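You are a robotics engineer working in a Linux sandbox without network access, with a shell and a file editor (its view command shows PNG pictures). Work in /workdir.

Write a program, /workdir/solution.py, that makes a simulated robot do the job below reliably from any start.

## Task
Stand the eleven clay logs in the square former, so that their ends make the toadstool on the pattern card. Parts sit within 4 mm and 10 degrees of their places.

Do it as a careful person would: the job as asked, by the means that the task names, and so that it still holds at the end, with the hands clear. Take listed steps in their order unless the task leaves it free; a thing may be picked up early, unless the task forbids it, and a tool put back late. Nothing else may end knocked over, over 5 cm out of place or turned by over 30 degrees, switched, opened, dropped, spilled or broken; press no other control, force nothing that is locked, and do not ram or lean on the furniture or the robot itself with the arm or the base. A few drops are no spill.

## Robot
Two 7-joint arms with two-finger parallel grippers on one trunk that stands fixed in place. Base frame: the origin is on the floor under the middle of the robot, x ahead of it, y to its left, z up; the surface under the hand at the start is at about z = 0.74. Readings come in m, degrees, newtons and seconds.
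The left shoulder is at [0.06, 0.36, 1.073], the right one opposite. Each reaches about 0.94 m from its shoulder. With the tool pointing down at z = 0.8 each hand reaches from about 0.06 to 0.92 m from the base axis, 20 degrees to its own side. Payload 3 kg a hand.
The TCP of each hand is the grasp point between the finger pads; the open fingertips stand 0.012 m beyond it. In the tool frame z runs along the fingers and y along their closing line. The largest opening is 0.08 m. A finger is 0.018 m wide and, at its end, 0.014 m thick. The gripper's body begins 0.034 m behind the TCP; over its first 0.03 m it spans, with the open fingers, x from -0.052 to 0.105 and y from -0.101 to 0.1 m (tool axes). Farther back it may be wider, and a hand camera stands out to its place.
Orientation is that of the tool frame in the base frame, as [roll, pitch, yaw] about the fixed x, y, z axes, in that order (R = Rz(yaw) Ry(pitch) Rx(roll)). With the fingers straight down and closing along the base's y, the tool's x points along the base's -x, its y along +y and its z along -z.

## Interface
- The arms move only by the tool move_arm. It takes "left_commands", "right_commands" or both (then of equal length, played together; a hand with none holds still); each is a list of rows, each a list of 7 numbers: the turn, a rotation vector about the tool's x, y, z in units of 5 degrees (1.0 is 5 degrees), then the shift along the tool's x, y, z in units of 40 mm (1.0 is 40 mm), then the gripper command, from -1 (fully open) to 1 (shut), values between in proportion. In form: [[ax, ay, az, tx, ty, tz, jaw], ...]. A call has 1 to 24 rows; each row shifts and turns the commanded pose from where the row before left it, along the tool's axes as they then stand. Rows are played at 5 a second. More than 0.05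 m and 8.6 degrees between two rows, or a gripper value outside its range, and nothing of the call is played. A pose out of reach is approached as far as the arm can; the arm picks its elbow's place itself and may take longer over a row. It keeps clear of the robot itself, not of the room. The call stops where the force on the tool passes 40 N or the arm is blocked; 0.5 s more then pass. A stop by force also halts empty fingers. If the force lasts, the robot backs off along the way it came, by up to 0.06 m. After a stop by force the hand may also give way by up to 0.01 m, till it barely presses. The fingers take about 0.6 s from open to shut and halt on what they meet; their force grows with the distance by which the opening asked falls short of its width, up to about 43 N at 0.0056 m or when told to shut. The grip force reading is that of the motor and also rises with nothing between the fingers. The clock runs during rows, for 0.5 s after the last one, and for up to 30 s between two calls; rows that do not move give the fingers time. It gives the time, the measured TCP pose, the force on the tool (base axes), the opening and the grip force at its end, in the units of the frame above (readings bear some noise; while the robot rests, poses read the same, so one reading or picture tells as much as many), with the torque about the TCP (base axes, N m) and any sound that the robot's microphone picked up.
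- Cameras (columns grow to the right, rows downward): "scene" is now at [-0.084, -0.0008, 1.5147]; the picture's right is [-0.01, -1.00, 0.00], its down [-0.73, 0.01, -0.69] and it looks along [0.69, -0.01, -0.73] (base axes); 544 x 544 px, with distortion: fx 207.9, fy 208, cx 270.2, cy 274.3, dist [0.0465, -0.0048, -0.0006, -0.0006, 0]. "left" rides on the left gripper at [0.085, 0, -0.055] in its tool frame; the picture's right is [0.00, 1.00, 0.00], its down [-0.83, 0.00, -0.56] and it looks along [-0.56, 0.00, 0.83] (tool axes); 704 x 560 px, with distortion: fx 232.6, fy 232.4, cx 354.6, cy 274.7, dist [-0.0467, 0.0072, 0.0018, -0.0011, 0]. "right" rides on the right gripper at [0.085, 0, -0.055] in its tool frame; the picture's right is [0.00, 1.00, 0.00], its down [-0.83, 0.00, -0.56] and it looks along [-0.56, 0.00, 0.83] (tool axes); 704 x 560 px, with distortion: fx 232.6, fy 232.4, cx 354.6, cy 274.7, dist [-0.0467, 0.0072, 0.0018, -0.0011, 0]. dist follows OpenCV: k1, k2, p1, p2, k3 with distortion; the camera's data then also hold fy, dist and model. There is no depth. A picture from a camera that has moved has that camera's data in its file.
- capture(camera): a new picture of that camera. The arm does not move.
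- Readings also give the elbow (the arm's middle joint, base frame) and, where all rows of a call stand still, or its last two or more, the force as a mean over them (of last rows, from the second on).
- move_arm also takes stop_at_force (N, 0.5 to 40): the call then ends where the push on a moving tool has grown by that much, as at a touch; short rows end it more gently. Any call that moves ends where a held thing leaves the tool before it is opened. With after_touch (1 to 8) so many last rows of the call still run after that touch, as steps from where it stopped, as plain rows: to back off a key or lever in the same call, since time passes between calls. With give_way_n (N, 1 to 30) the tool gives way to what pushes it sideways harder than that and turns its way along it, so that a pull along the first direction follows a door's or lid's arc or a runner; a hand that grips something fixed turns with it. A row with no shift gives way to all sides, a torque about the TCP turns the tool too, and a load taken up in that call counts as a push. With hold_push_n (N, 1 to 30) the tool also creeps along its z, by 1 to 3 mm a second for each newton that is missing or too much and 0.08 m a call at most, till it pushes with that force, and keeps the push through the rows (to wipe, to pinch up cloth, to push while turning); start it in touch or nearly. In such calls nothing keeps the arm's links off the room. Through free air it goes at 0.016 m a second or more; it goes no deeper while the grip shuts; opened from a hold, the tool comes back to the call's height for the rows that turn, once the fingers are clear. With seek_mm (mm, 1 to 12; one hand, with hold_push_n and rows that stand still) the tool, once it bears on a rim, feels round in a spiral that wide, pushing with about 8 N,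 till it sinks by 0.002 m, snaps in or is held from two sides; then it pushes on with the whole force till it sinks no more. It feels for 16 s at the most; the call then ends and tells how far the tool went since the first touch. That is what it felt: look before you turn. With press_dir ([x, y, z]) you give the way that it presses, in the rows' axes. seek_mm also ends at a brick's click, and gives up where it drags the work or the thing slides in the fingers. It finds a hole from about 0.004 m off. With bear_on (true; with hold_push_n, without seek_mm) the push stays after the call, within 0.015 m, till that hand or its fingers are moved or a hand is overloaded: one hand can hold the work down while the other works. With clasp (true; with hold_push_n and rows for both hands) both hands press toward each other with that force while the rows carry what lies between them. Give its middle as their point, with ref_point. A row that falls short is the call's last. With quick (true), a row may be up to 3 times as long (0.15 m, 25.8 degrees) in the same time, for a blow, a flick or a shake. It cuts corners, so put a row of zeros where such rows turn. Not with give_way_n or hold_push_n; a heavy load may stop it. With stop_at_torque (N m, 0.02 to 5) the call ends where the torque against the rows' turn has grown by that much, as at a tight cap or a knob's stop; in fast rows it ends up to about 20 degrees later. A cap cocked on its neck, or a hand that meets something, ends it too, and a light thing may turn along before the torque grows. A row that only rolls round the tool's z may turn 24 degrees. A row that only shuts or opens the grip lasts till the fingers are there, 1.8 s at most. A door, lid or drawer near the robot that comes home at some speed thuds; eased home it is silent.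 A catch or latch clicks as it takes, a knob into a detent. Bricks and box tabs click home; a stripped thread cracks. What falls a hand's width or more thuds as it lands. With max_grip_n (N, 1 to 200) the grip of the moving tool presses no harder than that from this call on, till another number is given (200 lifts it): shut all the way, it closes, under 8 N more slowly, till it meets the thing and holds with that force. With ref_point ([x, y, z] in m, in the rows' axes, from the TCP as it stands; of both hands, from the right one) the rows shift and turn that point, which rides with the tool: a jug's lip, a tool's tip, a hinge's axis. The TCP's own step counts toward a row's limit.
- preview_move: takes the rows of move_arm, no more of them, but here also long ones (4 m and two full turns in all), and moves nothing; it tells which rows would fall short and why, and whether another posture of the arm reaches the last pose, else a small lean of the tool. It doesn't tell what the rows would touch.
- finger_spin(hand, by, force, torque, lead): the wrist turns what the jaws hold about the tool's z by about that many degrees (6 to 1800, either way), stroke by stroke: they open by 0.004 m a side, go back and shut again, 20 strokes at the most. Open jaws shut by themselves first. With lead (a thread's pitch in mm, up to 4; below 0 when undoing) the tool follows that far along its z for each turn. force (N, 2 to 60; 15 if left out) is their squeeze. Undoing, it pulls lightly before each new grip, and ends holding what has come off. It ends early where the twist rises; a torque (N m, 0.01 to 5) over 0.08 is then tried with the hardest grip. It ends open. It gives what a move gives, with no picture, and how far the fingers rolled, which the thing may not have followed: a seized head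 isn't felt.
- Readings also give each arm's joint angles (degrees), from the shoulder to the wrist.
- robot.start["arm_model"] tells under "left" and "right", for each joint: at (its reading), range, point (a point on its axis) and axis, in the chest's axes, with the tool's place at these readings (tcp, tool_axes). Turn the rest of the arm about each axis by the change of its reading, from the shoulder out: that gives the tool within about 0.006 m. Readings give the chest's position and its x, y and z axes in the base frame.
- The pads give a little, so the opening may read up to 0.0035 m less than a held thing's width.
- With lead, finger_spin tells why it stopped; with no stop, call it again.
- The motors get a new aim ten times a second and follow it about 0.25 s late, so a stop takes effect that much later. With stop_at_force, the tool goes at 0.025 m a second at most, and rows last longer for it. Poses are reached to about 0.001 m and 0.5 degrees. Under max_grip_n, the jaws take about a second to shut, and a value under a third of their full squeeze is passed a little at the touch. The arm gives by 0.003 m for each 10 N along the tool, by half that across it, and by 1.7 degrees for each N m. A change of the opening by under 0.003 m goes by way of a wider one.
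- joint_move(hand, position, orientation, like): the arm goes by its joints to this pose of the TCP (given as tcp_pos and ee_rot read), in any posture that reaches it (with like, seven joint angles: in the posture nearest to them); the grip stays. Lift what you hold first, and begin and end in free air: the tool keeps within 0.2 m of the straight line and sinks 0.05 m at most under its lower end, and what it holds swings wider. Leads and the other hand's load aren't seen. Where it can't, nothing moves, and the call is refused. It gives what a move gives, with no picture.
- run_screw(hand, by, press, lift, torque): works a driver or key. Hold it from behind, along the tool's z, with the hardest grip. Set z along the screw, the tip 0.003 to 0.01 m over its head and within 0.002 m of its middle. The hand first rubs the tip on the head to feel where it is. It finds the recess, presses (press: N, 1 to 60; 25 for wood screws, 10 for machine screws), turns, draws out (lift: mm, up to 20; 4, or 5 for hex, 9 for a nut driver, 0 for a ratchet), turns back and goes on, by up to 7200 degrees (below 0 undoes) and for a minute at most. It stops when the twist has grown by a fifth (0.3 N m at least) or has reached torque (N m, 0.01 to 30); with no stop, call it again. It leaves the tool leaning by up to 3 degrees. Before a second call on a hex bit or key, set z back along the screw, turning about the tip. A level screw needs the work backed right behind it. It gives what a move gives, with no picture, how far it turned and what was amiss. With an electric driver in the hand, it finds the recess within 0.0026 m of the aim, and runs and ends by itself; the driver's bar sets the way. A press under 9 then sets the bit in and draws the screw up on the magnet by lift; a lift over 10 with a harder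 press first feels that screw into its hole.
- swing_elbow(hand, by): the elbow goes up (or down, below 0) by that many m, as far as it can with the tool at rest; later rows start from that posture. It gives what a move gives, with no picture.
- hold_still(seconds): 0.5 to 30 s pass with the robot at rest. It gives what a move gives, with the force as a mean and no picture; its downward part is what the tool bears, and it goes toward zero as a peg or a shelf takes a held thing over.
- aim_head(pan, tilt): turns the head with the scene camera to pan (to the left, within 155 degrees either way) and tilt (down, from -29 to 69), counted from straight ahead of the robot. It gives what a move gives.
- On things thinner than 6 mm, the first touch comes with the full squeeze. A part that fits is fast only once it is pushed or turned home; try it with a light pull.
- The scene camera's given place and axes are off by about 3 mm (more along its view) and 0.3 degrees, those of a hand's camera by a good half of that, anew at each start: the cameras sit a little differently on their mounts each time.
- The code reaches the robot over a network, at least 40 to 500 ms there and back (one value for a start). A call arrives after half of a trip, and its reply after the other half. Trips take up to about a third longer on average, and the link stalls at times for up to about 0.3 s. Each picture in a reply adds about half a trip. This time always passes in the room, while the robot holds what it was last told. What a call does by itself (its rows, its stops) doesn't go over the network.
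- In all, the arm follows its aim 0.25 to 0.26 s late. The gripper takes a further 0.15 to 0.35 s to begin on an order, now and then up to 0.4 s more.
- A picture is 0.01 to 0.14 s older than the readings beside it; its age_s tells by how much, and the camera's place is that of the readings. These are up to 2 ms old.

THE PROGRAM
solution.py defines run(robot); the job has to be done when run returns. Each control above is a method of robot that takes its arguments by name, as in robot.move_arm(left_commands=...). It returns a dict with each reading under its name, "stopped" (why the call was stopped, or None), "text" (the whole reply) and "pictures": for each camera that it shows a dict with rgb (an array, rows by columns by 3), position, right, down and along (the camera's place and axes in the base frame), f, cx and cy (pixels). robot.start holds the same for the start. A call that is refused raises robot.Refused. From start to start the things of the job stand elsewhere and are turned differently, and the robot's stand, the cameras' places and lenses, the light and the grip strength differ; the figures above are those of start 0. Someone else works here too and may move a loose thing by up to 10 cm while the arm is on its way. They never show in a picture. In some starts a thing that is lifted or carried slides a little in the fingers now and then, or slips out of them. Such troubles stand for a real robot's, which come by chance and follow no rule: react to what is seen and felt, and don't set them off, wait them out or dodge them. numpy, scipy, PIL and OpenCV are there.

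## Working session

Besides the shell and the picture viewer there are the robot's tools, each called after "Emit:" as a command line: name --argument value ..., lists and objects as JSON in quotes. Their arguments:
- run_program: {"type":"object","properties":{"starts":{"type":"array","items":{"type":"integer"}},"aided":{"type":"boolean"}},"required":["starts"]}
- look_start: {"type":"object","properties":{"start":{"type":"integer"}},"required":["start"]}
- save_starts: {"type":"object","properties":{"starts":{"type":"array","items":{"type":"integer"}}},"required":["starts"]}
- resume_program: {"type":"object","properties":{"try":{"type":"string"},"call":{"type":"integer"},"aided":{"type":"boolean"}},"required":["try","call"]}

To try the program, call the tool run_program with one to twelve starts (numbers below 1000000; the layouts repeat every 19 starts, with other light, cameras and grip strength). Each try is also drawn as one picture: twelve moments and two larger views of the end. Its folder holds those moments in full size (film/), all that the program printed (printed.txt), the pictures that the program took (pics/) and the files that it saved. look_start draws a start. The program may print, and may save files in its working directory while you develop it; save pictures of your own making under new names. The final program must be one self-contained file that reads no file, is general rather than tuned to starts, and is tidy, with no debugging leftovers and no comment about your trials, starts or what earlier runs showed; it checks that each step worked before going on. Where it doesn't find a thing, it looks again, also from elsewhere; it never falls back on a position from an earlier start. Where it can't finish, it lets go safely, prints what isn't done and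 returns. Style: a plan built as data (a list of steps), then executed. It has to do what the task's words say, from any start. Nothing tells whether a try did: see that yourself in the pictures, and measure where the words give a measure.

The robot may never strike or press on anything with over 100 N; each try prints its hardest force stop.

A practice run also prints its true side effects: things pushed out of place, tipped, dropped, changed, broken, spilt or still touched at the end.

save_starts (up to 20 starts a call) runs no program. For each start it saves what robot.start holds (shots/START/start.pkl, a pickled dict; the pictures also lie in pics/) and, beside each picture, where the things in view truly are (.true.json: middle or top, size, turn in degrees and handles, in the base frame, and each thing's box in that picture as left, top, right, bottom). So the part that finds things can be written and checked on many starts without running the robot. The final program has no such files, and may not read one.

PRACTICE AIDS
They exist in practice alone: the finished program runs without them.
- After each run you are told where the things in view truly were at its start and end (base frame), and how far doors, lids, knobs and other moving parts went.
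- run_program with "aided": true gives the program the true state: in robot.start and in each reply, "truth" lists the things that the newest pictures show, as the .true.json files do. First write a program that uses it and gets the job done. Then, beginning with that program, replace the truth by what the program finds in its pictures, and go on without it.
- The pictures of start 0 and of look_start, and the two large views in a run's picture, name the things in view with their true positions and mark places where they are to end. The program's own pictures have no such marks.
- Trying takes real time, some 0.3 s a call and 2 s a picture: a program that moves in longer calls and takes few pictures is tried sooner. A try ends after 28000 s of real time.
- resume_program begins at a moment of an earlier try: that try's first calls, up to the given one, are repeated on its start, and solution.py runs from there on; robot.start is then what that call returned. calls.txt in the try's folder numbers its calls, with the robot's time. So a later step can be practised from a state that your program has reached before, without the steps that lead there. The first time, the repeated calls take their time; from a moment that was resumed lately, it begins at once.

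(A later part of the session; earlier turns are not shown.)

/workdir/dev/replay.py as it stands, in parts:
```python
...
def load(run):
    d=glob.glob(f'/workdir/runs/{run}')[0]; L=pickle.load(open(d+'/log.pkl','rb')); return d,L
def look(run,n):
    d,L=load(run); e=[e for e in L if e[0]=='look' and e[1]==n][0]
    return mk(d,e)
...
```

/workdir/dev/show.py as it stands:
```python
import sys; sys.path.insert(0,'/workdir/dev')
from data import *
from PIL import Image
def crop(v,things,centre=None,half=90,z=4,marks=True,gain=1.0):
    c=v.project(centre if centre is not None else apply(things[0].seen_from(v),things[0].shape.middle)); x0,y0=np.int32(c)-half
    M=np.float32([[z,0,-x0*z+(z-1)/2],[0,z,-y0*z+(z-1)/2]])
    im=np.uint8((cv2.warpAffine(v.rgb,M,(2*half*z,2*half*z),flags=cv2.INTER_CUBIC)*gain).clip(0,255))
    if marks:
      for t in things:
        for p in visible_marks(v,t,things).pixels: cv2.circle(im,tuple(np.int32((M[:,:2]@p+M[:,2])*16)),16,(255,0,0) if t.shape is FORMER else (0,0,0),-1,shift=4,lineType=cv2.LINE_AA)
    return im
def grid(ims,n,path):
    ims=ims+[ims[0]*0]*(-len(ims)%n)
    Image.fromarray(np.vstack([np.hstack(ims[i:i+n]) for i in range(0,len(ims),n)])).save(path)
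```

Emit:
run_program --starts '[38,39,40,41,42,43]' --aided true

```text
start 38: the program ran to its end; ended at 316 s after 172 calls; force stops 0; side effects: cane grass short is still touched; picture: runs/012_start38/film.png
truly, at the start (base frame, m): square cane former middle [0.712, 0.007, 0.756], turned 70.0 degrees; dark green clay log middle [0.582, -0.154, 0.76], turned -179.0 degrees; light green clay log middle [0.696, -0.139, 0.76], turned -44.0 degrees; small blue clay log middle [0.821, 0.219, 0.76], turned 35.0 degrees; cream clay log middle [0.606, -0.015, 0.76], turned 57.0 degrees; large blue clay log middle [0.478, 0.032, 0.76], turned -125.0 degrees; brown clay log middle [0.636, 0.218, 0.76], turned -69.0 degrees; small red clay log middle [0.611, -0.284, 0.76], turned 115.0 degrees; large red clay log middle [0.542, 0.023, 0.76], turned -4.0 degrees; medium red clay log middle [0.756, -0.169, 0.76], turned -27.0 degrees; yellow clay log middle [0.757, 0.185, 0.76], turned 151.0 degrees; curved blue clay log middle [0.616, 0.149, 0.76], turned 78.0 degrees; blue garden seat middle [0.599, 0.36, 0.755], turned -102.0 degrees; stone well middle [0.537, 0.36, 0.75], turned -90.0 degrees; tiny purple toadstool middle [0.469, 0.362, 0.758], turned -90.0 degrees; picket fence middle [0.652, 0.357, 0.755], turned -84.0 degrees
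truly, at the end (base frame, m): square cane former middle [0.712, 0.007, 0.756], turned 70.0 degrees; dark green clay log middle [0.69, -0.016, 0.77], turned -20.0 degrees; light green clay log middle [0.723, -0.032, 0.792], turned -19.0 degrees; small blue clay log middle [0.688, 0.009, 0.77], turned -20.0 degrees; cream clay log middle [0.703, -0.004, 0.77], turned -21.0 degrees; large blue clay log middle [0.729, -0.007, 0.77], turned -19.0 degrees; brown clay log middle [0.712, 0.009, 0.77], turned -20.0 degrees; small red clay log middle [0.694, 0.034, 0.77], turned -20.0 degrees; large red clay log middle [0.718, 0.028, 0.77], turned -20.0 degrees; medium red clay log middle [0.739, 0.019, 0.77], turned -19.0 degrees; yellow clay log middle [0.757, 0.185, 0.76], turned 151.0 degrees; curved blue clay log middle [0.616, 0.149, 0.76], turned 78.0 degrees; pattern card middle [0.9, -0.058, 0.873], turned -92.0 degrees; tiny orange toadstool middle [0.432, 0.497, 0.758], turned -90.0 degrees; tiny yellow toadstool middle [0.482, 0.427, 0.758], turned -90.0 degrees; tiny purple toadstool middle [0.469, 0.362, 0.758], turned -90.0 degrees
l b (0.3 1.6 0|-0 0 -0.5)
#125 pick large blue left firm pitch 0 w 29.0
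   #127 log 0.84 (0.1 -0.3 0.0|0.0 0.0 -0.5)
   width 28.4 (0.0 -0.8 0.5|0.0 0.0 0.0)
   #132 held 0.84 change (-0.4 0.1 0.0|0.0 0.2 -0.4) err (-0.4 -1.3 0.5|-0.1 0.3 -1.3) at (4.5 -3.9 47.5|-0.1 0.3 -0.8)
      former 0.58 moved 0.4 (-0.6 0.3 -0.0|-0.0 -0.0 0.5)
   #134 held 0.84 change (-0.1 -0.2 -0.0|0.0 -0.0 -0.9) err (-0.3 -1.0 -0.4|0.1 -0.2 -2.2) at (-0.8 -1.0 24.6|0.1 -0.2 -0.6)
      former 0.53 moved 0.0 (-0.6 0.3 -0.0|-0.0 -0.0 0.5)
      former 0.52 moved 0.2 (-0.8 0.2 -0.0|-0.0 -0.0 0.5)
   #143 in: large b 0.86(-0.5 -0.1 0.0|0.0 0.0 2.2)
      true: brown (-0.3 1.6 0|-0 0 1.5) large r (-1.1 1.1 0|-0 0 -0.5) cream (-0.6 -1.7 0|-0 0 2.5) small r (-0.4 1.5 0|-0 0 -0.5) medium  (0.6 2.2 0|-0.5) small b (0.1 0.9 0|-0.5) large b (-1 1.1 0|-0 0 2.5)
#143 pick dark green right firm pitch 0 w 12.0
   #147 log 0.88 (-0.4 -0.2 -0.0|-0.0 0.0 0.2)
   width 11.5 (0.3 0.0 -0.2|0.0 0.0 0.0)
   #152 held 0.85 change (-0.1 0.0 -0.0|-0.4 -0.0 0.6) err (0.3 -0.1 0.1|-0.3 0.1 1.0) tilt1 at (-2.8 -3.9 48.1|-0.3 0.1 0.5)
      former 0.54 moved 0.6 (-0.3 0.5 -0.0|-0.0 -0.0 0.5)
   #154 held 0.78 change (-0.1 -0.0 -0.0|-0.0 0.0 -0.1) err (-0.0 0.4 0.3|0.0 0.3 0.4) at (1.0 0.6 27.3|0.0 0.3 -0.0)
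      former 0.48 moved 0.3 (-0.1 0.3 -0.0|-0.0 -0.0 0.4)
   #159 STOP stopped in row 7 (right hand): the force on the tool changed by as much as was asked; the commanded pose now lies on the row's line, as far along as the tool got [0.6878, -0.0149, 0.8023] [-0.2, 0.7, 0.1] []
      former 0.61 moved 0.1 (-0.1 0.2 -0.0|-0.0 -0.0 0.3)
   #163 in: dark gr 0.72(-0.3 1.5 0.0|0.0 0.0 0.4)
      true: brown (-0.3 1 0|-0 0 -0.3) large r (-1.1 0.5 0|-0 0 -0.3) cream (-0.7 0.7 0|-0 0 -1.3) small r (-0.4 0.8 0|-0 0 -0.3) medium  (0.6 1.7 0|-0.7) small b (-0.5 2.1 0|-0 0 -0.3) large b (-0.1 0.8 0|-0.7) dark gr (-0.6 0.6 0|-0 0 -0.3)
#163 pick light green right firm pitch 0 w 12.0
   #165 log 0.87 (-0.9 0.3 -0.0|-0.0 -0.0 0.8)
   width 11.9 (-0.4 0.0 0.6|0.0 0.0 0.0)
   #171 held 0.73 change (-1.8 0.1 -0.0|0.2 0.0 -1.2) err (-2.5 0.0 3.3|0.3 0.1 -1.1) tilt1 at (2.2 -5.3 48.3|0.3 0.1 -1.4)
      former 0.52 moved 0.2 (0.0 0.3 -0.0|-0.0 -0.0 0.5)
   #172 STOP stopped in row 10 (right hand): the force on the tool changed by as much as was asked; the commanded pose now lies on the row's line, as far along as the tool got [0.7249, -0.0328, 0.8201] [0.0, 0.4, 0.0] []
TROUBLE the light green log met something above the rim

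start 39: the program ran to its end; ended at 419 s after 226 calls; force stops 0; side effects: none; picture: runs/012_start39/film.png
truly, at the start (base frame, m): square cane former middle [0.577, -0.189, 0.756], turned -118.0 degrees; dark green clay log middle [0.739, 0.027, 0.76], turned 144.0 degrees; light green clay log middle [0.664, -0.027, 0.76], turned -132.0 degrees; small blue clay log middle [0.695, 0.15, 0.76], turned 175.0 degrees; cream clay log middle [0.54, 0.202, 0.76], turned 55.0 degrees; large blue clay log middle [0.747, -0.281, 0.76], turned 88.0 degrees; brown clay log middle [0.574, 0.08, 0.76], turned 103.0 degrees; small red clay log middle [0.72, -0.092, 0.76], turned 173.0 degrees; large red clay log middle [0.734, 0.226, 0.76], turned 178.0 degrees; medium red clay log middle [0.794, -0.192, 0.76], turned -116.0 degrees; yellow clay log middle [0.593, -0.036, 0.76], turned 151.0 degrees; curved blue clay log middle [0.649, 0.02, 0.76], turned -86.0 degrees; baking pin middle [0.622, -0.385, 0.818], turned -90.0 degrees; baking pin middle [0.672, -0.385, 0.818], turned -90.0 degrees; drilled pin block middle [0.672, -0.385, 0.754], turned -90.0 degrees; baking pin middle [0.722, -0.385, 0.818], turned -90.0 degrees
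truly, at the end (base frame, m): square cane former middle [0.577, -0.189, 0.756], turned -118.0 degrees; dark green clay log middle [0.553, -0.208, 0.77], turned -27.0 degrees; light green clay log middle [0.58, -0.223, 0.77], turned -25.0 degrees; small blue clay log middle [0.553, -0.185, 0.77], turned -27.0 degrees; cream clay log middle [0.567, -0.199, 0.77], turned -28.0 degrees; large blue clay log middle [0.593, -0.205, 0.77], turned -28.0 degrees; brown clay log middle [0.577, -0.188, 0.77], turned -28.0 degrees; small red clay log middle [0.564, -0.161, 0.77], turned -28.0 degrees; large red clay log middle [0.587, -0.17, 0.77], turned -28.0 degrees; medium red clay log middle [0.603, -0.182, 0.77], turned -28.0 degrees; yellow clay log middle [0.567, -0.159, 0.77], turned -26.0 degrees; curved blue clay log middle [0.609, -0.179, 0.77], turned -28.0 degrees; tiny orange toadstool middle [0.432, 0.497, 0.758], turned -90.0 degrees; tiny yellow toadstool middle [0.482, 0.427, 0.758], turned -90.0 degrees; tiny purple toadstool middle [0.469, 0.362, 0.758], turned -90.0 degrees; orange snail middle [0.546, 0.433, 0.756], turned -70.0 degrees
.2 0.0|-0.0 0.0 -0.0)
   width 11.8 (0.2 -0.0 0.0|0.0 0.0 0.0)
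   #177 held 0.73 change (0.2 0.3 -0.0|0.8 0.0 0.3) err (-0.2 0.5 0.5|0.6 0.0 0.6) tilt1 at (3.5 -4.9 48.5|0.6 -0.0 -0.1)
      former 0.57 moved 1.2 (-0.7 -0.2 0.0|-0.0 -0.0 -0.6)
   #179 held 0.81 change (-0.0 0.1 -0.0|0.1 -0.0 -0.0) err (0.4 0.1 0.0|0.2 -0.3 0.6) at (0.1 1.8 26.0|0.2 -0.3 0.2)
      former 0.54 moved 0.3 (-0.7 0.1 0.0|-0.0 -0.0 -0.6)
      former 0.55 moved 0.1 (-0.8 0.2 0.0|-0.0 -0.0 -0.5)
   #188 in: light g 0.64(-2.3 0.1 0.0|0.0 -0.0 7.3)
      true: brown (-1.5 0.8 -0|0.5) large r (-0 0.5 -0|0.5) cream (-1.3 1.4 -0|0.5) small r (-0 -0.3 -0|0.5) medium  (0.9 0.3 -0|0.5) small b (-0.3 0.7 -0|0.5) large b (0 1.7 -0|0.5) dark gr (-0.5 1.4 -0|0.5) light g (-1.1 0.3 -0 3.5)
#188 pick yellow right firm pitch 0 w 14.9
   #190 log 0.85 (0.1 -0.0 0.0|0.0 -0.0 -0.6)
   width 14.2 (0.4 0.4 0.0|0.0 0.0 0.0)
   #197 held 0.88 change (-0.1 -0.4 -0.0|-0.5 -0.5 -0.8) err (-0.1 -0.5 -0.7|-0.7 -0.5 -0.2) tilt1 at (-4.3 3.0 48.3|-0.7 -0.5 -0.7)
      former 0.55 moved 0.8 (-0.5 0.9 0.0|-0.0 -0.0 0.2)
   #199 held 0.88 change (0.0 0.1 0.0|0.1 0.1 -0.4) err (0.4 -0.0 0.2|0.2 -0.1 -0.6) at (0.3 -0.3 26.2|0.2 -0.1 -0.7)
      former 0.52 moved 0.3 (-0.7 1.2 0.0|0.0 -0.0 0.3)
      former 0.59 moved 0.3 (-0.6 0.9 -0.0|0.0 -0.0 0.2)
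   #207 in: yellow 0.82(-0.3 -2.1 0.0|0.0 -0.0 3.1)
      true: brown (-1.2 -0.8 0|0.8) large r (0.5 -1.1 0|0.8) cream (-1.6 0.7 0 -0.2) small r (1.3 -1.1 0|0.8) medium  (0.5 0.2 0|0.8) small b (-1.4 -0.2 0|0.8) large b (-0.3 0.8 0 -0.2) dark gr (-1 0.8 0|0.8) light g (-2.1 0.3 0 2.8) yellow (0.1 -1.6 0 2.8)
#207 pick curved blue right firm pitch 0 w 14.9
   #209 log 0.85 (0.3 0.5 0.0|-0.0 0.0 1.3)
   width 14.2 (-0.4 0.4 -0.3|0.0 0.0 0.0)
   #214 held 0.86 change (0.4 -0.3 -0.0|0.2 -0.2 1.3) err (-0.1 -0.6 0.0|0.1 -0.1 0.1) at (2.0 3.2 48.0|0.1 -0.1 0.9)
      former 0.59 moved 0.9 (-0.9 0.1 -0.0|0.0 -0.0 -0.3)
   #216 held 0.86 change (0.1 0.0 -0.0|0.1 -0.1 -0.0) err (0.3 -0.5 -0.2|0.2 -0.2 0.1) at (0.0 -1.8 26.8|0.2 -0.2 0.4)
      former 0.49 moved 0.2 (-0.7 0.0 -0.0|0.0 -0.0 -0.1)
      former 0.54 moved 0.3 (-1.0 0.1 -0.0|0.0 -0.0 -0.2)
   #225 in: curved  0.80(-0.3 0.2 0.0|0.0 -0.0 0.9)
      true: brown (-0.4 -1.1 0|0.2) large r (-0.2 -1 0|0.2) cream (-0.3 -0.5 0|0.2) small r (0.6 -1.2 0|0.2) medium  (-1.5 -1.4 0|0.2) small b (-0.6 -0.7 0 1.2) large b (0.5 0.6 0|0.2) dark gr (-0.1 0.4 0 1.2) light g (-1.1 3.2) yellow (-0.1 -2.5 0 2.2) curved  (0.1 -0.1 0|0.2)

start 40: the program ran to its end; ended at 396 s after 221 calls; force stops 0; side effects: none; picture: runs/012_start40/film.png
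truly, at the start (base frame, m): square cane former middle [0.709, 0.019, 0.756], turned 73.0 degrees; dark green clay log middle [0.581, -0.067, 0.76], turned -110.0 degrees; light green clay log middle [0.58, -0.119, 0.76], turned 173.0 degrees; small blue clay log middle [0.781, -0.12, 0.76], turned 36.0 degrees; cream clay log middle [0.61, 0.091, 0.76], turned 77.0 degrees; large blue clay log middle [0.692, -0.145, 0.76], turned -89.0 degrees; brown clay log middle [0.545, 0.041, 0.76], turned 1.0 degrees; small red clay log middle [0.431, -0.063, 0.76], turned -128.0 degrees; large red clay log middle [0.569, 0.182, 0.76], turned 87.0 degrees; medium red clay log middle [0.628, -0.174, 0.76], turned -153.0 degrees; yellow clay log middle [0.823, 0.198, 0.76], turned -128.0 degrees; curved blue clay log middle [0.466, -0.212, 0.76], turned 106.0 degrees; baking pin middle [0.622, -0.435, 0.818], turned -90.0 degrees; baking pin middle [0.672, -0.435, 0.818], turned -90.0 degrees; drilled pin block middle [0.672, -0.435, 0.754], turned -90.0 degrees; tiny purple toadstool middle [0.469, 0.312, 0.758], turned -90.0 degrees
truly, at the end (base frame, m): square cane former middle [0.709, 0.019, 0.756], turned 73.0 degrees; dark green clay log middle [0.685, 0.04, 0.77], turned -108.0 degrees; light green clay log middle [0.675, 0.01, 0.77], turned -106.0 degrees; small blue clay log middle [0.708, 0.044, 0.77], turned -106.0 degrees; cream clay log middle [0.696, 0.028, 0.77], turned -107.0 degrees; large blue clay log middle [0.694, 0.003, 0.77], turned -107.0 degrees; brown clay log middle [0.709, 0.019, 0.77], turned -107.0 degrees; small red clay log middle [0.733, 0.038, 0.77], turned -107.0 degrees; large red clay log middle [0.728, 0.013, 0.77], turned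 -107.0 degrees; medium red clay log middle [0.719, -0.005, 0.77], turned -107.0 degrees; yellow clay log middle [0.737, 0.033, 0.77], turned -108.0 degrees; curved blue clay log middle [0.723, -0.01, 0.77], turned -108.0 degrees; tiny orange toadstool middle [0.432, 0.447, 0.758], turned -90.0 degrees; tiny yellow toadstool middle [0.482, 0.377, 0.758], turned -90.0 degrees; orange snail middle [0.546, 0.384, 0.756], turned -70.0 degrees; tiny purple toadstool middle [0.469, 0.312, 0.758], turned -90.0 degrees
0.8 0.0|-0.0 0.0 -0.2)
   #172 held 0.84 change (-0.2 -0.2 -0.0|-0.0 -0.0 0.4) err (0.3 -0.5 0.1|0.0 -0.0 0.3) tilt1 at (-0.7 1.0 27.1|0.0 -0.0 0.5)
      former 0.57 moved 0.3 (0.1 0.9 0.0|-0.0 0.0 -0.1)
      former 0.58 moved 0.2 (0.0 0.8 0.0|-0.0 0.0 -0.1)
   #181 in: light g 0.66(-1.6 1.0 -0.0|-0.0 0.0 1.0)
      true: brown (-0.4 1.7 -0|-0 -0 1.1) large r (-0.4 1.1 -0|-0 -0 1.1) cream (-1.5 1.6 -0|-0 -0 -0.9) small r (-0.1 0.3 -0|-0 -0 -0.9) medium  (0.4 1 -0|-0 -0 1.1) small b (-0.4 1.8 -0|-0 -0 0.1) large b (-1.9 1.1 -0|-0 -0 -0.9) dark gr (-1.1 2.1 -0|-0 -0 0.1) light g (-2.4 1.1 -0|-0 -0 1.1)
#181 pick yellow left firm pitch -7 w 14.9
   #184 log 0.82 (0.2 0.0 0.0|0.0 0.0 0.1)
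   width 14.7 (0.4 0.4 -0.3|0.0 0.0 0.0)
   #188 held 0.81 change (-0.1 -0.3 -0.0|-0.3 -0.3 -1.3) err (-0.1 0.0 -0.1|-0.5 -0.2 0.8) tilt1 at (-6.2 2.4 45.9|-0.5 -0.2 -1.1)
      former 0.51 moved 0.2 (-0.1 0.6 0.0|0.0 -0.0 0.2)
   #190 held 0.87 change (-0.0 0.1 0.0|0.1 0.2 -0.5) err (-0.4 0.4 0.1|0.1 0.0 -0.3) at (1.2 0.8 26.1|0.1 0.0 -0.5)
      former 0.47 moved 0.1 (0.0 0.6 0.0|0.0 -0.0 0.1)
      former 0.52 moved 0.2 (-0.1 0.7 0.0|0.0 -0.0 0.1)
   #199 in: yellow 0.81(2.3 -0.4 0.0|0.0 -0.0 -1.5)
      true: brown (0.1 -0.3 -0|-0 -0 -0.1) large r (1.1 -0.5 -0|-0 -0 -0.1) cream (-1.1 -0.3 -0|-0 -0 -0.1) small r (1.4 -1.2 -0|-0 -0 -0.1) medium  (0.5 -0 -0|-0 -0 -0.1) small b (-1.2 0.6 -0|-0 -0 0.9) large b (-1.5 -0.9 -0|-0 -0 -0.1) dark gr (-1 1.2 -0|-0 -0 -1.1) light g (-1.4 0.3 -0|-0 -0 0.9) yellow (1.9 -0.4 -0|-0 -0 -1.1)
#199 pick curved blue right firm pitch 0 w 14.9
   #202 log 0.81 (0.7 0.6 0.0|-0.0 0.0 0.7)
   width 14.0 (-0.3 0.3 -0.1|0.0 0.0 0.0)
   #208 held 0.79 change (-0.1 0.7 0.0|-0.1 0.1 2.8) err (-0.0 0.2 -0.4|0.1 -0.1 0.7) at (3.1 3.9 46.6|0.1 -0.1 2.6)
      former 0.64 moved 0.8 (-0.5 0.0 0.0|0.0 -0.0 0.2)
   #210 held 0.78 change (0.1 0.0 0.0|0.2 -0.2 0.2) err (0.7 0.7 0.3|-0.1 -0.4 1.7) tilt1 at (0.8 -0.7 25.3|-0.1 -0.4 0.5)
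      former 0.57 moved 0.2 (-0.3 0.1 0.0|0.0 -0.0 0.2)
      former 0.58 moved 0.1 (-0.3 0.2 0.0|0.0 -0.0 0.1)
   #219 in: curved  0.80(0.4 -1.1 0.0|0.0 -0.0 -0.6)
      true: brown (-0.1 -0.8 -0|-0 -0 -0.1) large r (-0 -1.4 -0|-0 -0 -0.1) cream (-1.3 -0.9 -0|-0 -0 -0.1) small r (-0.1 -1.1 -0|-0 -0 -0.1) medium  (-1.3 -2.1 -0|-0 -0 -0.1) small b (-1.4 0 -0|-0 -0 0.9) large b (-1.7 -1.4 -0|-0 -0 -0.1) dark gr (-1.2 0.6 -0|-0 -0 -1.1) light g (-1.6 -0.2 -0|-0 -0 0.9) yellow (1.4 -0 -0|-0 -0 -1.1) curved  (0.2 -1.1 -0|-0 -0 -1.1)

start 41: the program ran to its end; ended at 453 s after 239 calls; force stops 0; side effects: none; picture: runs/012_start41/film.png
truly, at the start (base frame, m): square cane former middle [0.428, 0.003, 0.756], turned 112.0 degrees; dark green clay log middle [0.698, 0.124, 0.76], turned -100.0 degrees; light green clay log middle [0.598, 0.128, 0.76], turned -159.0 degrees; small blue clay log middle [0.753, 0.097, 0.76], turned 94.0 degrees; cream clay log middle [0.728, -0.024, 0.76], turned 91.0 degrees; large blue clay log middle [0.642, -0.001, 0.76], turned 41.0 degrees; brown clay log middle [0.601, 0.215, 0.76], turned -50.0 degrees; small red clay log middle [0.724, 0.021, 0.76], turned 54.0 degrees; large red clay log middle [0.58, 0.011, 0.76], turned -3.0 degrees; medium red clay log middle [0.762, -0.071, 0.76], turned 34.0 degrees; yellow clay log middle [0.773, 0.01, 0.76], turned -130.0 degrees; curved blue clay log middle [0.593, -0.096, 0.76], turned -144.0 degrees; baking pin middle [0.622, -0.335, 0.818], turned -90.0 degrees; baking pin middle [0.672, -0.335, 0.818], turned -90.0 degrees; baking pin middle [0.722, -0.335, 0.818], turned -90.0 degrees; drilled pin block middle [0.672, -0.335, 0.754], turned -90.0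 degrees
truly, at the end (base frame, m): square cane former middle [0.428, 0.003, 0.756], turned 112.0 degrees; dark green clay log middle [0.396, 0.004, 0.77], turned -68.0 degrees; light green clay log middle [0.407, -0.025, 0.77], turned -67.0 degrees; small blue clay log middle [0.411, 0.021, 0.77], turned -68.0 degrees; cream clay log middle [0.412, 0.002, 0.77], turned -68.0 degrees; large blue clay log middle [0.428, -0.021, 0.77], turned -69.0 degrees; brown clay log middle [0.428, 0.003, 0.77], turned -69.0 degrees; small red clay log middle [0.435, 0.033, 0.77], turned -70.0 degrees; large red clay log middle [0.447, 0.011, 0.77], turned -69.0 degrees; medium red clay log middle [0.451, -0.009, 0.77], turned -69.0 degrees; yellow clay log middle [0.44, 0.033, 0.77], turned -69.0 degrees; curved blue clay log middle [0.457, -0.009, 0.77], turned -68.0 degrees; tiny yellow toadstool middle [0.482, 0.477, 0.758], turned -90.0 degrees; tiny orange toadstool middle [0.432, 0.547, 0.758], turned -90.0 degrees; tiny purple toadstool middle [0.469, 0.412, 0.758], turned -90.0 degrees; orange snail middle [0.546, 0.483, 0.756], turned -70.0 degrees
k gr (-1.2 1.1 -0|0 -0 1.3) light g (-2.5 -0.2 -0|0 -0 1.3)
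#191 pick yellow left rough pitch -7 w 34.9
   #193 log 0.69 (-0.1 0.1 0.0|0.0 -0.0 -0.1)
   width 34.3 (0.2 -0.2 0.5|0.0 0.0 0.0)
   #198 held 0.67 change (-0.2 0.2 0.0|0.3 -0.3 0.1) err (0.2 0.3 0.0|0.2 -0.4 0.1) at (112.0 243.1 39.0|0.0 -0.4 -51.6)
   #200 STOP stopped in row 5 (left hand): the force on the tool changed by as much as was asked; the commanded pose now lies on the row's line, as far along as the tool got [0.7028, 0.0226, 0.7844] [0.1, 0.0, 0.3] []
   #204 log 0.68 (-0.4 -0.1 0.0|0.0 -0.0 -0.1)
TROUBLE relayed
#204 pick yellow left firm pitch 0 w 14.9
   #206 log 0.82 (0.2 -0.0 0.0|-0.0 -0.0 -0.4)
   width 14.4 (0.1 0.1 -0.1|0.0 0.0 0.0)
   #211 held 0.88 change (0.3 0.0 0.0|-0.4 -0.4 0.3) err (0.4 -0.4 -0.6|-0.6 -0.7 0.8) tilt1 at (-5.3 4.0 47.4|-0.6 -0.7 0.1)
      former 0.51 moved 0.5 (-0.6 -0.0 0.0|-0.0 -0.0 -0.3)
   #213 held 0.88 change (0.0 0.1 0.0|0.1 0.1 -0.3) err (-0.1 0.1 -0.2|0.2 -0.1 0.5) at (1.3 -0.5 25.8|0.2 -0.1 -0.2)
      former 0.48 moved 0.3 (-0.7 0.3 0.0|-0.0 -0.0 -0.3)
      former 0.53 moved 0.3 (-1.0 0.1 0.0|0.0 0.0 0.1)
   #220 in: yellow 0.82(-0.8 0.0 -0.0|0.0 -0.0 -0.9)
      true: brown (-0.8 -0.9 -0|0 -0 -0.1) large r (-0.2 -1.1 -0|0 -0 -0.1) cream (-1.8 -0.2 -0|0 -0 -0.1) small r (0.2 -1.2 -0|0 -0 -1.1) medium  (-0.5 -0.5 -0|0 -0 -0.1) small b (-1.1 0.2 -0|0 -0 -0.1) large b (-0.3 0.5 -0|0 -0 -0.1) dark gr (-1.7 0.4 -0|0 -0 -0.1) light g (-2.6 -0.4 -0|0 -0 0.9) yellow (-0.9 -0.4 -0|0 -0 -1.1)
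#220 pick curved blue right firm pitch 0 w 14.9
   #223 log 0.85 (0.4 -0.3 0.0|0.0 -0.0 1.1)
   width 14.3 (0.2 -0.2 0.5|0.0 0.0 0.0)
   #227 held 0.69 change (0.0 -1.1 -0.0|-0.6 0.6 0.3) err (0.1 -0.3 0.6|-0.5 0.6 -0.5) tilt1 at (3.9 3.2 48.6|-0.5 0.6 0.4)
      former 0.57 moved 0.9 (-0.1 -0.2 0.0|-0.0 -0.0 -0.2)
   #229 held 0.78 change (0.2 -0.2 -0.0|-0.0 -0.0 0.3) err (0.6 -1.0 0.7|-0.1 -0.0 -0.0) at (-0.8 -1.8 25.7|-0.1 -0.0 0.2)
      former 0.49 moved 0.3 (0.0 0.1 0.0|-0.0 -0.0 -0.4)
      former 0.54 moved 0.1 (-0.1 0.1 0.0|-0.0 0.0 -0.3)
   #238 in: curved  0.71(-1.6 -0.8 0.0|0.0 -0.0 0.5)
      true: brown (0.1 -0.9 -0|-0 -0 -0.7) large r (-0.4 -0.7 -0|-0 -0 -0.7) cream (-1.1 -1.1 -0|-0 -0 0.3) small r (-0 -1 -0|-0 -0 -1.7) medium  (-1.5 -1.8 -0|-0 -0 -0.7) small b (-0.5 -0.9 -0|-0 -0 0.3) large b (1.2 -0.7 -0|-0 -0 -0.7) dark gr (-0.6 0.3 -0|-0 -0 0.3) light g (-1.6 -0.2 -0|-0 -0 1.3) yellow (-0.2 -0.6 -0|-0 -0 -0.7) curved  (-1.4 -0.4 -0|-0 -0 0.3)

start 42: the program ran to its end; ended at 449 s after 227 calls; force stops 0; side effects: none; picture: runs/012_start42/film.png
truly, at the start (base frame, m): square cane former middle [0.698, -0.104, 0.756], turned -92.0 degrees; dark green clay log middle [0.671, -0.242, 0.76], turned 48.0 degrees; light green clay log middle [0.712, 0.095, 0.76], turned 19.0 degrees; small blue clay log middle [0.615, -0.012, 0.76], turned -54.0 degrees; cream clay log middle [0.574, -0.135, 0.76], turned 156.0 degrees; large blue clay log middle [0.676, -0.371, 0.76], turned 38.0 degrees; brown clay log middle [0.54, 0.056, 0.76], turned 149.0 degrees; small red clay log middle [0.671, 0.149, 0.76], turned -151.0 degrees; large red clay log middle [0.616, 0.153, 0.76], turned -121.0 degrees; medium red clay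 log middle [0.586, -0.089, 0.76], turned 17.0 degrees; yellow clay log middle [0.786, 0.134, 0.76], turned -22.0 degrees; curved blue clay log middle [0.462, -0.221, 0.76], turned -6.0 degrees; blue garden seat middle [0.599, 0.26, 0.755], turned -102.0 degrees; stone well middle [0.537, 0.26, 0.75], turned -90.0 degrees; picket fence middle [0.652, 0.257, 0.755], turned -84.0 degrees; tiny purple toadstool middle [0.469, 0.262, 0.758], turned -90.0 degrees
truly, at the end (base frame, m): square cane former middle [0.698, -0.104, 0.756], turned -92.0 degrees; dark green clay log middle [0.669, -0.09, 0.77], turned -93.0 degrees; light green clay log middle [0.668, -0.123, 0.77], turned -93.0 degrees; small blue clay log middle [0.691, -0.081, 0.77], turned -92.0 degrees; cream clay log middle [0.684, -0.099, 0.77], turned -92.0 degrees; large blue clay log middle [0.688, -0.125, 0.77], turned -93.0 degrees; brown clay log middle [0.698, -0.104, 0.77], turned -93.0 degrees; small red clay log middle [0.716, -0.08, 0.77], turned -93.0 degrees; large red clay log middle [0.718, -0.105, 0.77], turned -93.0 degrees; medium red clay log middle [0.714, -0.125, 0.77], turned -93.0 degrees; yellow clay log middle [0.72, -0.082, 0.77], turned -89.0 degrees; curved blue clay log middle [0.72, -0.128, 0.77], turned -92.0 degrees; tiny orange toadstool middle [0.432, 0.397, 0.758], turned -90.0 degrees; tiny yellow toadstool middle [0.482, 0.327, 0.758], turned -90.0 degrees; baking pin middle [0.622, -0.485, 0.818], turned -90.0 degrees; garden base middle [0.582, 0.512, 0.753], turned -90.0 degrees
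    former 0.61 moved 0.5 (0.2 -0.1 -0.0|0.0 0.0 -0.4)
   #181 held 0.83 change (0.0 0.3 -0.0|0.4 0.0 0.4) err (1.0 0.4 -0.5|0.6 -0.1 0.9) at (-0.7 1.7 26.5|0.6 -0.1 0.3)
      former 0.37 moved 0.6 (0.6 0.3 -0.0|0.0 0.0 0.4)
      former 0.49 moved 0.4 (0.3 0.1 0.0|0.0 0.0 -0.2)
   #190 in: light g 0.86(0.2 -0.1 0.0|0.0 -0.0 -0.5)
      true: brown (-0.2 0.9 -0|-0 -0 1.2) large r (-0 0.4 -0|-0 -0 0.2) cream (-0.8 0.7 -0|-0 -0 -0.8) small r (0.2 1.2 -0|-0 -0 -1.8) medium  (-1 0.9 -0|-0 -0 1.2) small b (0.5 1.2 -0|-0 -0 -0.8) large b (-1.1 0.8 -0|-0 -0 -1.8) dark gr (-1 1.9 -0|-0 -0 0.2) light g (0.2 0.2 -0|-0 -0 -0.8)
#190 pick yellow left firm pitch -7 w 14.9
   #192 log 0.79 (0.2 0.2 0.0|-0.0 -0.0 -0.4)
   width 14.0 (-0.2 -0.2 -0.5|0.0 0.0 0.0)
   #198 held 0.84 change (0.4 -0.0 0.0|-0.5 -0.5 0.4) err (0.4 0.2 -0.4|-0.5 -0.8 0.3) tilt1 at (-1.7 2.1 50.6|-0.5 -0.8 0.6)
      former 0.52 moved 0.4 (0.6 -0.3 0.0|0.0 0.0 -0.1)
   #200 held 0.86 change (-0.1 0.0 -0.0|0.1 0.1 0.0) err (0.1 0.8 0.4|0.3 0.2 -0.2) at (-2.1 0.2 25.4|0.3 0.2 -0.1)
      former 0.53 moved 0.2 (0.5 -0.0 -0.0|0.0 0.0 -0.1)
      former 0.53 moved 0.2 (0.7 -0.1 -0.0|0.0 0.0 0.1)
   #209 in: yellow 0.84(0.1 -2.3 0.0|-0.0 0.0 3.7)
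      true: brown (0.5 0.1 0|-0 -0 -0.1) large r (0.7 -0.4 0|-0 -0 -0.1) cream (-1.3 0.9 0|-0 -0 -0.1) small r (1 -0.5 0|-0 -0 -1.1) medium  (0.7|-0 -0 -0.1) small b (-0.9 0.5 0|-0 -0 -0.1) large b (-0.4 -0.1 0|-0 -0 -1.1) dark gr (-1.5 1.2 0|-0 -0 -1.1) light g (-0.4 0.2 0|-0 -0 -1.1) yellow (-0.5 -3.1 0|-0 -0 3.9)
#209 pick curved blue right firm pitch 0 w 14.9
   #212 log 0.84 (0.2 0.7 -0.0|0.0 0.0 1.1)
   width 14.1 (0.1 -0.1 -0.7|0.0 0.0 0.0)
   #217 held 0.84 change (0.4 -0.3 0.0|-0.1 0.1 -1.4) err (0.5 -0.5 -0.4|-0.5 -0.2 0.1) tilt1 at (0.8 3.3 47.6|-0.5 -0.2 -1.0)
      former 0.57 moved 0.8 (-0.1 0.0 -0.0|0.0 0.0 -0.3)
   #219 held 0.83 change (0.1 0.1 0.0|0.3 -0.3 0.1) err (0.2 0.2 -0.1|0.4 -0.1 -0.3) at (0.2 -1.8 25.9|0.4 -0.1 0.0)
      former 0.48 moved 0.1 (-0.0 -0.1 -0.0|0.0 0.0 -0.3)
      former 0.52 moved 0.4 (-0.2 0.3 0.0|0.0 0.0 -0.3)
   #226 in: curved  0.76(0.2 0.0 0.0|-0.0 -0.0 0.4)
      true: brown (0.4 -1.3 -0|-0 -0 -0.7) large r (0.4 -1.8 -0|-0 -0 -0.7) cream (-0.4 -0.5 -0|-0 -0 0.3) small r (0.8 -2 -0|-0 -0 -0.7) medium  (-0.6 -2.3 -0|-0 -0 -0.7) small b (0 -0.1 -0|-0 -0 0.3) large b (0.5 -1.3 -0|-0 -0 -0.7) dark gr (-0.4 -0.3 -0|-0 -0 -0.7) light g (0.6 -0 -0|-0 -0 -0.7) yellow (0.2 -2.5 -0|-0 -0 3.3) curved  (0 -0.3 -0|-0 -0 0.3)

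start 43: the program ran to its end; ended at 444 s after 230 calls; force stops 0; side effects: none; picture: runs/012_start43/film.png
truly, at the start (base frame, m): square cane former middle [0.717, 0.045, 0.756], turned -90.0 degrees; dark green clay log middle [0.656, 0.154, 0.76], turned -163.0 degrees; light green clay log middle [0.813, 0.074, 0.76], turned -32.0 degrees; small blue clay log middle [0.542, 0.025, 0.76], turned -176.0 degrees; cream clay log middle [0.832, 0.264, 0.76], turned 83.0 degrees; large blue clay log middle [0.834, -0.069, 0.76], turned 58.0 degrees; brown clay log middle [0.52, -0.043, 0.76], turned 73.0 degrees; small red clay log middle [0.581, -0.065, 0.76], turned -124.0 degrees; large red clay log middle [0.808, 0.21, 0.76], turned 60.0 degrees; medium red clay log middle [0.676, 0.218, 0.76], turned -36.0 degrees; yellow clay log middle [0.662, -0.111, 0.76], turned -92.0 degrees; curved blue clay log middle [0.607, 0.244, 0.76], turned -85.0 degrees; tiny purple toadstool middle [0.519, 0.412, 0.758], turned -90.0 degrees; stone well middle [0.587, 0.41, 0.75], turned -90.0 degrees; tiny yellow toadstool middle [0.532, 0.477, 0.758], turned -90.0 degrees; blue garden seat middle [0.649, 0.41, 0.755], turned -102.0 degrees
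truly, at the end (base frame, m): square cane former middle [0.717, 0.045, 0.756], turned -90.0 degrees; dark green clay log middle [0.73, 0.073, 0.77], turned -179.0 degrees; light green clay log middle [0.698, 0.075, 0.77], turned 180.0 degrees; small blue clay log middle [0.74, 0.053, 0.77], turned -179.0 degrees; cream clay log middle [0.721, 0.059, 0.77], turned -180.0 degrees; large blue clay log middle [0.696, 0.053, 0.77], turned 179.0 degrees; brown clay log middle [0.717, 0.044, 0.77], turned -180.0 degrees; small red clay log middle [0.742, 0.027, 0.77], turned -180.0 degrees; large red clay log middle [0.717, 0.024, 0.77], turned -180.0 degrees; medium red clay log middle [0.697, 0.027, 0.77], turned -180.0 degrees; yellow clay log middle [0.74, 0.022, 0.77], turned -180.0 degrees; curved blue clay log middle [0.694, 0.022, 0.77], turned -180.0 degrees; tiny orange toadstool middle [0.482, 0.547, 0.758], turned -90.0 degrees; tiny yellow toadstool middle [0.532, 0.477, 0.758], turned -90.0 degrees; tiny purple toadstool middle [0.519, 0.412, 0.758], turned -90.0 degrees; orange snail middle [0.596, 0.484, 0.756], turned -70.0 degrees
1.0)
   width 11.7 (-0.1 0.0 0.3|0.0 0.0 0.0)
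   #185 held 0.89 change (0.3 0.1 0.1|-0.4 0.0 1.1) err (0.1 0.1 -0.6|-0.6 -0.1 0.8) tilt1 at (2.5 -3.4 48.4|-0.6 -0.1 1.6)
      former 0.57 moved 0.2 (0.1 0.4 -0.0|-0.0 -0.0 0.3)
   #187 held 0.70 change (-0.0 0.1 -0.0|0.1 -0.0 0.3) err (0.8 -0.1 -0.5|-0.3 -0.1 1.3) tilt1 at (-0.7 0.1 26.5|-0.3 -0.1 0.0)
      former 0.55 moved 0.2 (-0.0 0.2 -0.0|-0.0 -0.0 0.4)
      former 0.61 moved 0.3 (0.2 0.0 -0.0|-0.0 -0.0 0.4)
   #196 in: light g 0.82(-1.0 -0.8 0.0|0.0 -0.0 0.0)
      true: brown (0.3 0.8 0 -1.4) large r (-0.7 0.3 0 -0.4) cream (-0.1 0.8 0 -0.4) small r (0.5 0.2 0 -0.4) medium  (-0.9 -0.2 0 -0.4) small b (0.5 1.1 0 -0.4) large b (-0.2 0.7 0 -3.4) dark gr (-0.9 1.4 0 -0.4) light g (-0.9 -0.8 0 -0.4)
#196 pick yellow left firm pitch 0 w 14.9
   #198 log 0.85 (-0.5 -0.1 -0.0|0.0 -0.0 -0.9)
   width 14.2 (-0.1 -0.1 -0.3|0.0 0.0 0.0)
   #203 held 0.86 change (-0.3 0.1 -0.0|0.0 0.0 -1.0) err (-0.5 -0.8 0.4|0.0 0.0 -0.3) at (-4.1 2.2 47.4|0.0 0.0 -0.6)
      former 0.64 moved 0.3 (-0.1 0.1 -0.0|-0.0 -0.0 0.4)
   #205 held 0.85 change (0.0 0.2 -0.0|0.3 0.3 -0.2) err (-0.6 -0.1 0.3|0.2 0.2 0.0) at (0.8 0.2 26.3|0.2 0.2 -0.4)
      former 0.55 moved 0.0 (-0.1 0.1 -0.0|-0.0 -0.0 0.4)
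      former 0.62 moved 0.2 (0.0 0.3 -0.0|-0.0 -0.0 0.6)
   #213 in: yellow 0.80(0.9 0.2 -0.0|-0.0 0.0 -0.8)
      true: brown (0.5 -0 0|0.4) large r (0.6 -0.5 0|0.4) cream (0.1 -0.6) small r (1.9 -0.5 0|0.4) medium  (0.5 -1.1 0|0.4) small b (-0.2 0.3 0|0.4) large b (0.1 -0.2 0 -2.6) dark gr (-0.8 1.6 0|0.4) light g (-0.7 -0.8 0 -0.6) yellow (0.8 0.3 0 -0.6)
#213 pick curved blue left firm pitch 0 w 14.9
   #216 log 0.84 (0.4 -0.3 0.0|0.0 -0.0 0.8)
   width 14.5 (-0.0 0.0 0.2|0.0 0.0 0.0)
   #220 held 0.86 change (-0.2 -0.5 -0.0|-0.5 0.5 0.7) err (-0.0 -1.0 -0.2|-0.6 0.3 -0.7) tilt1 at (3.3 2.8 47.8|-0.6 0.3 0.7)
      former 0.60 moved 0.6 (-0.6 0.3 -0.0|-0.0 -0.0 -0.0)
   #222 held 0.85 change (-0.0 0.1 0.0|0.1 -0.2 0.4) err (0.4 0.3 -0.0|0.1 -0.2 0.4) at (-0.5 -0.1 26.0|0.1 -0.2 0.4)
      former 0.57 moved 0.2 (-0.4 0.4 -0.0|-0.0 -0.0 0.1)
      former 0.55 moved 0.2 (-0.6 0.3 -0.0|-0.0 -0.0 0.1)
   #229 in: curved  0.81(-0.1 -0.2 0.0|0.0 -0.0 0.3)
      true: brown (0.5 0.6 0 -0.1) large r (0.4 0.1 0 -0.1) cream (0.2 0.6 0 -0.1) small r (0.7 -0.1 0 -0.1) medium  (-0.7 -0.2 0 -0.1) small b (-0.1 0.7 0|0.9) large b (0.2 0.7 0 -1.1) dark gr (-0.5 2.1 0|0.9) light g (-0.5 0.1 0 -0.1) yellow (0.5 0.6 0 -0.1) curved  (0.1 0.6 0 -0.1)
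```

```bash
cd /workdir && export OMP_NUM_THREADS=1 && ls runs/012_start38 runs/012_start38/film; grep -h -E "TROUBLE|STOP" runs/012*/printed.txt | cut -c1-30,150-260 | sort | uniq | head -40; grep -h "held" runs/012*/printed.txt | awk '$3<0.7' | cut -c1-150; python - <<'E'
import sys; sys.path.insert(0,'dev')
from replay import *
d,L=load('012_start38'); 
for e in L[-12:]:
    if e[0]=='move': print(e[1:])
    else: print(e[1],e[-1],e[7].get('light green'))
v=look('012_start38',171); w=look('012_start38',152)
grid([crop(v,[v.held],half=110,z=3),crop(v,[v.held],half=110,z=3,marks=False),crop(w,[w.held],half=110,z=3)],3,'v/a.png')
E
```

```text
runs/012_start38:
calls.txt
film
film.png
log.pkl
pics
printed.txt
solution.py

runs/012_start38/film:
00_0s.png
01_19s.png
02_68s.png
03_80s.png
04_99s.png
05_118s.png
06_143s.png
07_167s.png
08_205s.png
09_229s.png
10_269s.png
11_316s.png
   #159 STOP stopped in row 7 far along as the tool got [0.6878, -0.0149, 0.8023] [-0.2, 0.7, 0.1] []
   #165 STOP stopped in row 4 far along as the tool got [0.6682, -0.0876, 0.808] [0.9, -0.7, -0.2] []
   #169 STOP stopped in row 6 ar along as the tool got [0.3947, 0.0049, 0.8073] [0.3, -0.7, -0.6] []
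   #172 STOP stopped in row 10 far along as the tool got [0.7249, -0.0328, 0.8201] [0.0, 0.4, 0.0] []
   #200 STOP stopped in row 5 ar along as the tool got [0.7028, 0.0226, 0.7844] [0.1, 0.0, 0.3] []
   #30 STOP stopped in row 11 ar along as the tool got [0.719, 0.0448, 0.7952] [0.2, 0.2, -0.4] []
   #31 STOP stopped in row 11 far along as the tool got [0.577, -0.186, 0.7952] [0.2, 0.2, -0.8] []
   #32 STOP stopped in row 11 ar along as the tool got [0.4274, 0.0055, 0.7948] [-0.7, -0.5, 0.7] []
   #32 STOP stopped in row 11 ar along as the tool got [0.7098, 0.0205, 0.7952] [1.0, -0.6, 0.4] []
   #32 STOP stopped in row 11 far along as the tool got [0.7005, -0.1019, 0.7952] [0.8, -0.1, 0.4] []
   #62 STOP stopped in row 5 (r along as the tool got [0.5833, 0.1706, 0.7849] [-0.3, -0.2, 0.9] []
TROUBLE relayed
TROUBLE the left hand did not 
TROUBLE the light green log me
   #42 held 0.50 change (-0.2 -0.4 -0.0|-0.0 0.0 -2.5) err (-0.9 0.0 5.4|-0.0 0.0 -2.5) tilt2 at (1.7 4.4 47.4|-0.0 0.0 -2.2)
   #44 held 0.55 change (-0.8 -0.3 -0.0|-0.3 -0.0 -1.3) err (-2.0 -0.6 5.6|-0.3 -0.0 -3.5) tilt2 at (-2.1 -0.8 27.6|-0.3 -0.0 -1.8)
   #66 held 0.69 change (-0.1 0.1 0.0|0.1 -0.0 0.6) err (0.3 0.5 -0.4|0.1 0.1 1.2) at (1.1 -0.6 26.6|0.1 0.1 0.7)
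   #104 held 0.67 change (0.0 -0.1 -0.0|-0.3 0.0 -0.6) err (-0.2 0.0 -0.2|-0.4 0.1 -0.4) at (0.3 0.6 25.8|-0.4 0.1 -0.6)
   #198 held 0.67 change (-0.2 0.2 0.0|0.3 -0.3 0.1) err (0.2 0.3 0.0|0.2 -0.4 0.1) at (112.0 243.1 39.0|0.0 -0.4 -51.6)
   #227 held 0.69 change (0.0 -1.1 -0.0|-0.6 0.6 0.3) err (0.1 -0.3 0.6|-0.5 0.6 -0.5) tilt1 at (3.9 3.2 48.6|-0.5 0.6 0.4)
   #83 held 0.65 change (0.6 -0.3 -0.1|-0.1 0.0 -0.6) err (1.3 -0.3 0.4|-0.1 0.4 1.4) at (0.8 -0.0 26.4|-0.1 0.4 -0.6)
(161, 'right', [0.6873, -0.0152, 0.8217], [179.3, 0.2, 159.9], 0.0187, [0.7, -0.4, -0.3], [-0.01, -0.01, -0.02], None, 300.0)
(162, 'right', [0.6875, -0.0152, 0.8353], [179.2, 0.3, 159.8], 0.0799, [-0.1, -0.7, 0.3], [0.04, -0.05, 0.0], None, 301.6)
163 let_go {'name': 'light green clay log', 'centre': [0.696, -0.139, 0.76], 'size': [0.032, 0.012, 0.04], 'yaw': -44.0, 'tilt': 0, 'foot_top_z': [0.74, 0.78]}
(164, 'right', [0.6968, -0.1381, 0.8086], [179.9, -0.1, 135.9], 0.0259, [0.1, 0.3, 0.5], [-0.01, 0.0, -0.04], None, 304.8)
165 pick {'name': 'light green clay log', 'centre': [0.696, -0.139, 0.76], 'size': [0.032, 0.012, 0.04], 'yaw': -44.0, 'tilt': 0, 'foot_top_z': [0.74, 0.78]}
(166, 'right', [0.6976, -0.1412, 0.786], [-179.8, 0.3, 136.9], 0.0259, [0.1, 0.6, -1.1], [0.04, 0.01, 0.03], None, 307.2)
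(167, 'right', [0.6973, -0.1392, 0.786], [179.8, -0.1, 136.9], 0.0259, [0.8, -0.7, -0.2], [-0.01, -0.03, 0.05], None, 308.2)
(168, 'right', [0.6974, -0.1402, 0.7844], [179.8, -0.1, 137.0], 0.0259, [-0.2, 0.5, 0.5], [-0.02, 0.01, 0.01], None, 309.3)
(169, 'right', [0.6973, -0.1403, 0.7846], [179.9, -0.1, 136.9], 0.0119, [-0.5, 0.4, 1.6], [0.0, -0.01, 0.03], None, 310.7)
(170, 'right', [0.7249, -0.0349, 0.8427], [179.9, -0.1, 160.1], 0.0116, [0.1, -0.2, -0.5], [0.01, -0.02, 0.0], None, 313.0)
171 look {'name': 'light green clay log', 'centre': [0.723, -0.034, 0.815], 'size': [0.032, 0.012, 0.04], 'yaw': -20.0, 'tilt': 1, 'foot_top_z': [0.794, 0.835]}
(172, 'right', [0.7249, -0.0328, 0.8201], [-179.6, 0.0, 161.6], 0.0116, [0.0, 0.4, 0.0], [0.03, 0.04, -0.02], "stopped in row 10 (right hand): the force on the tool changed by as much as was asked; the commanded pose now lies on the row's line, as far along as the tool got", 315.8)
```

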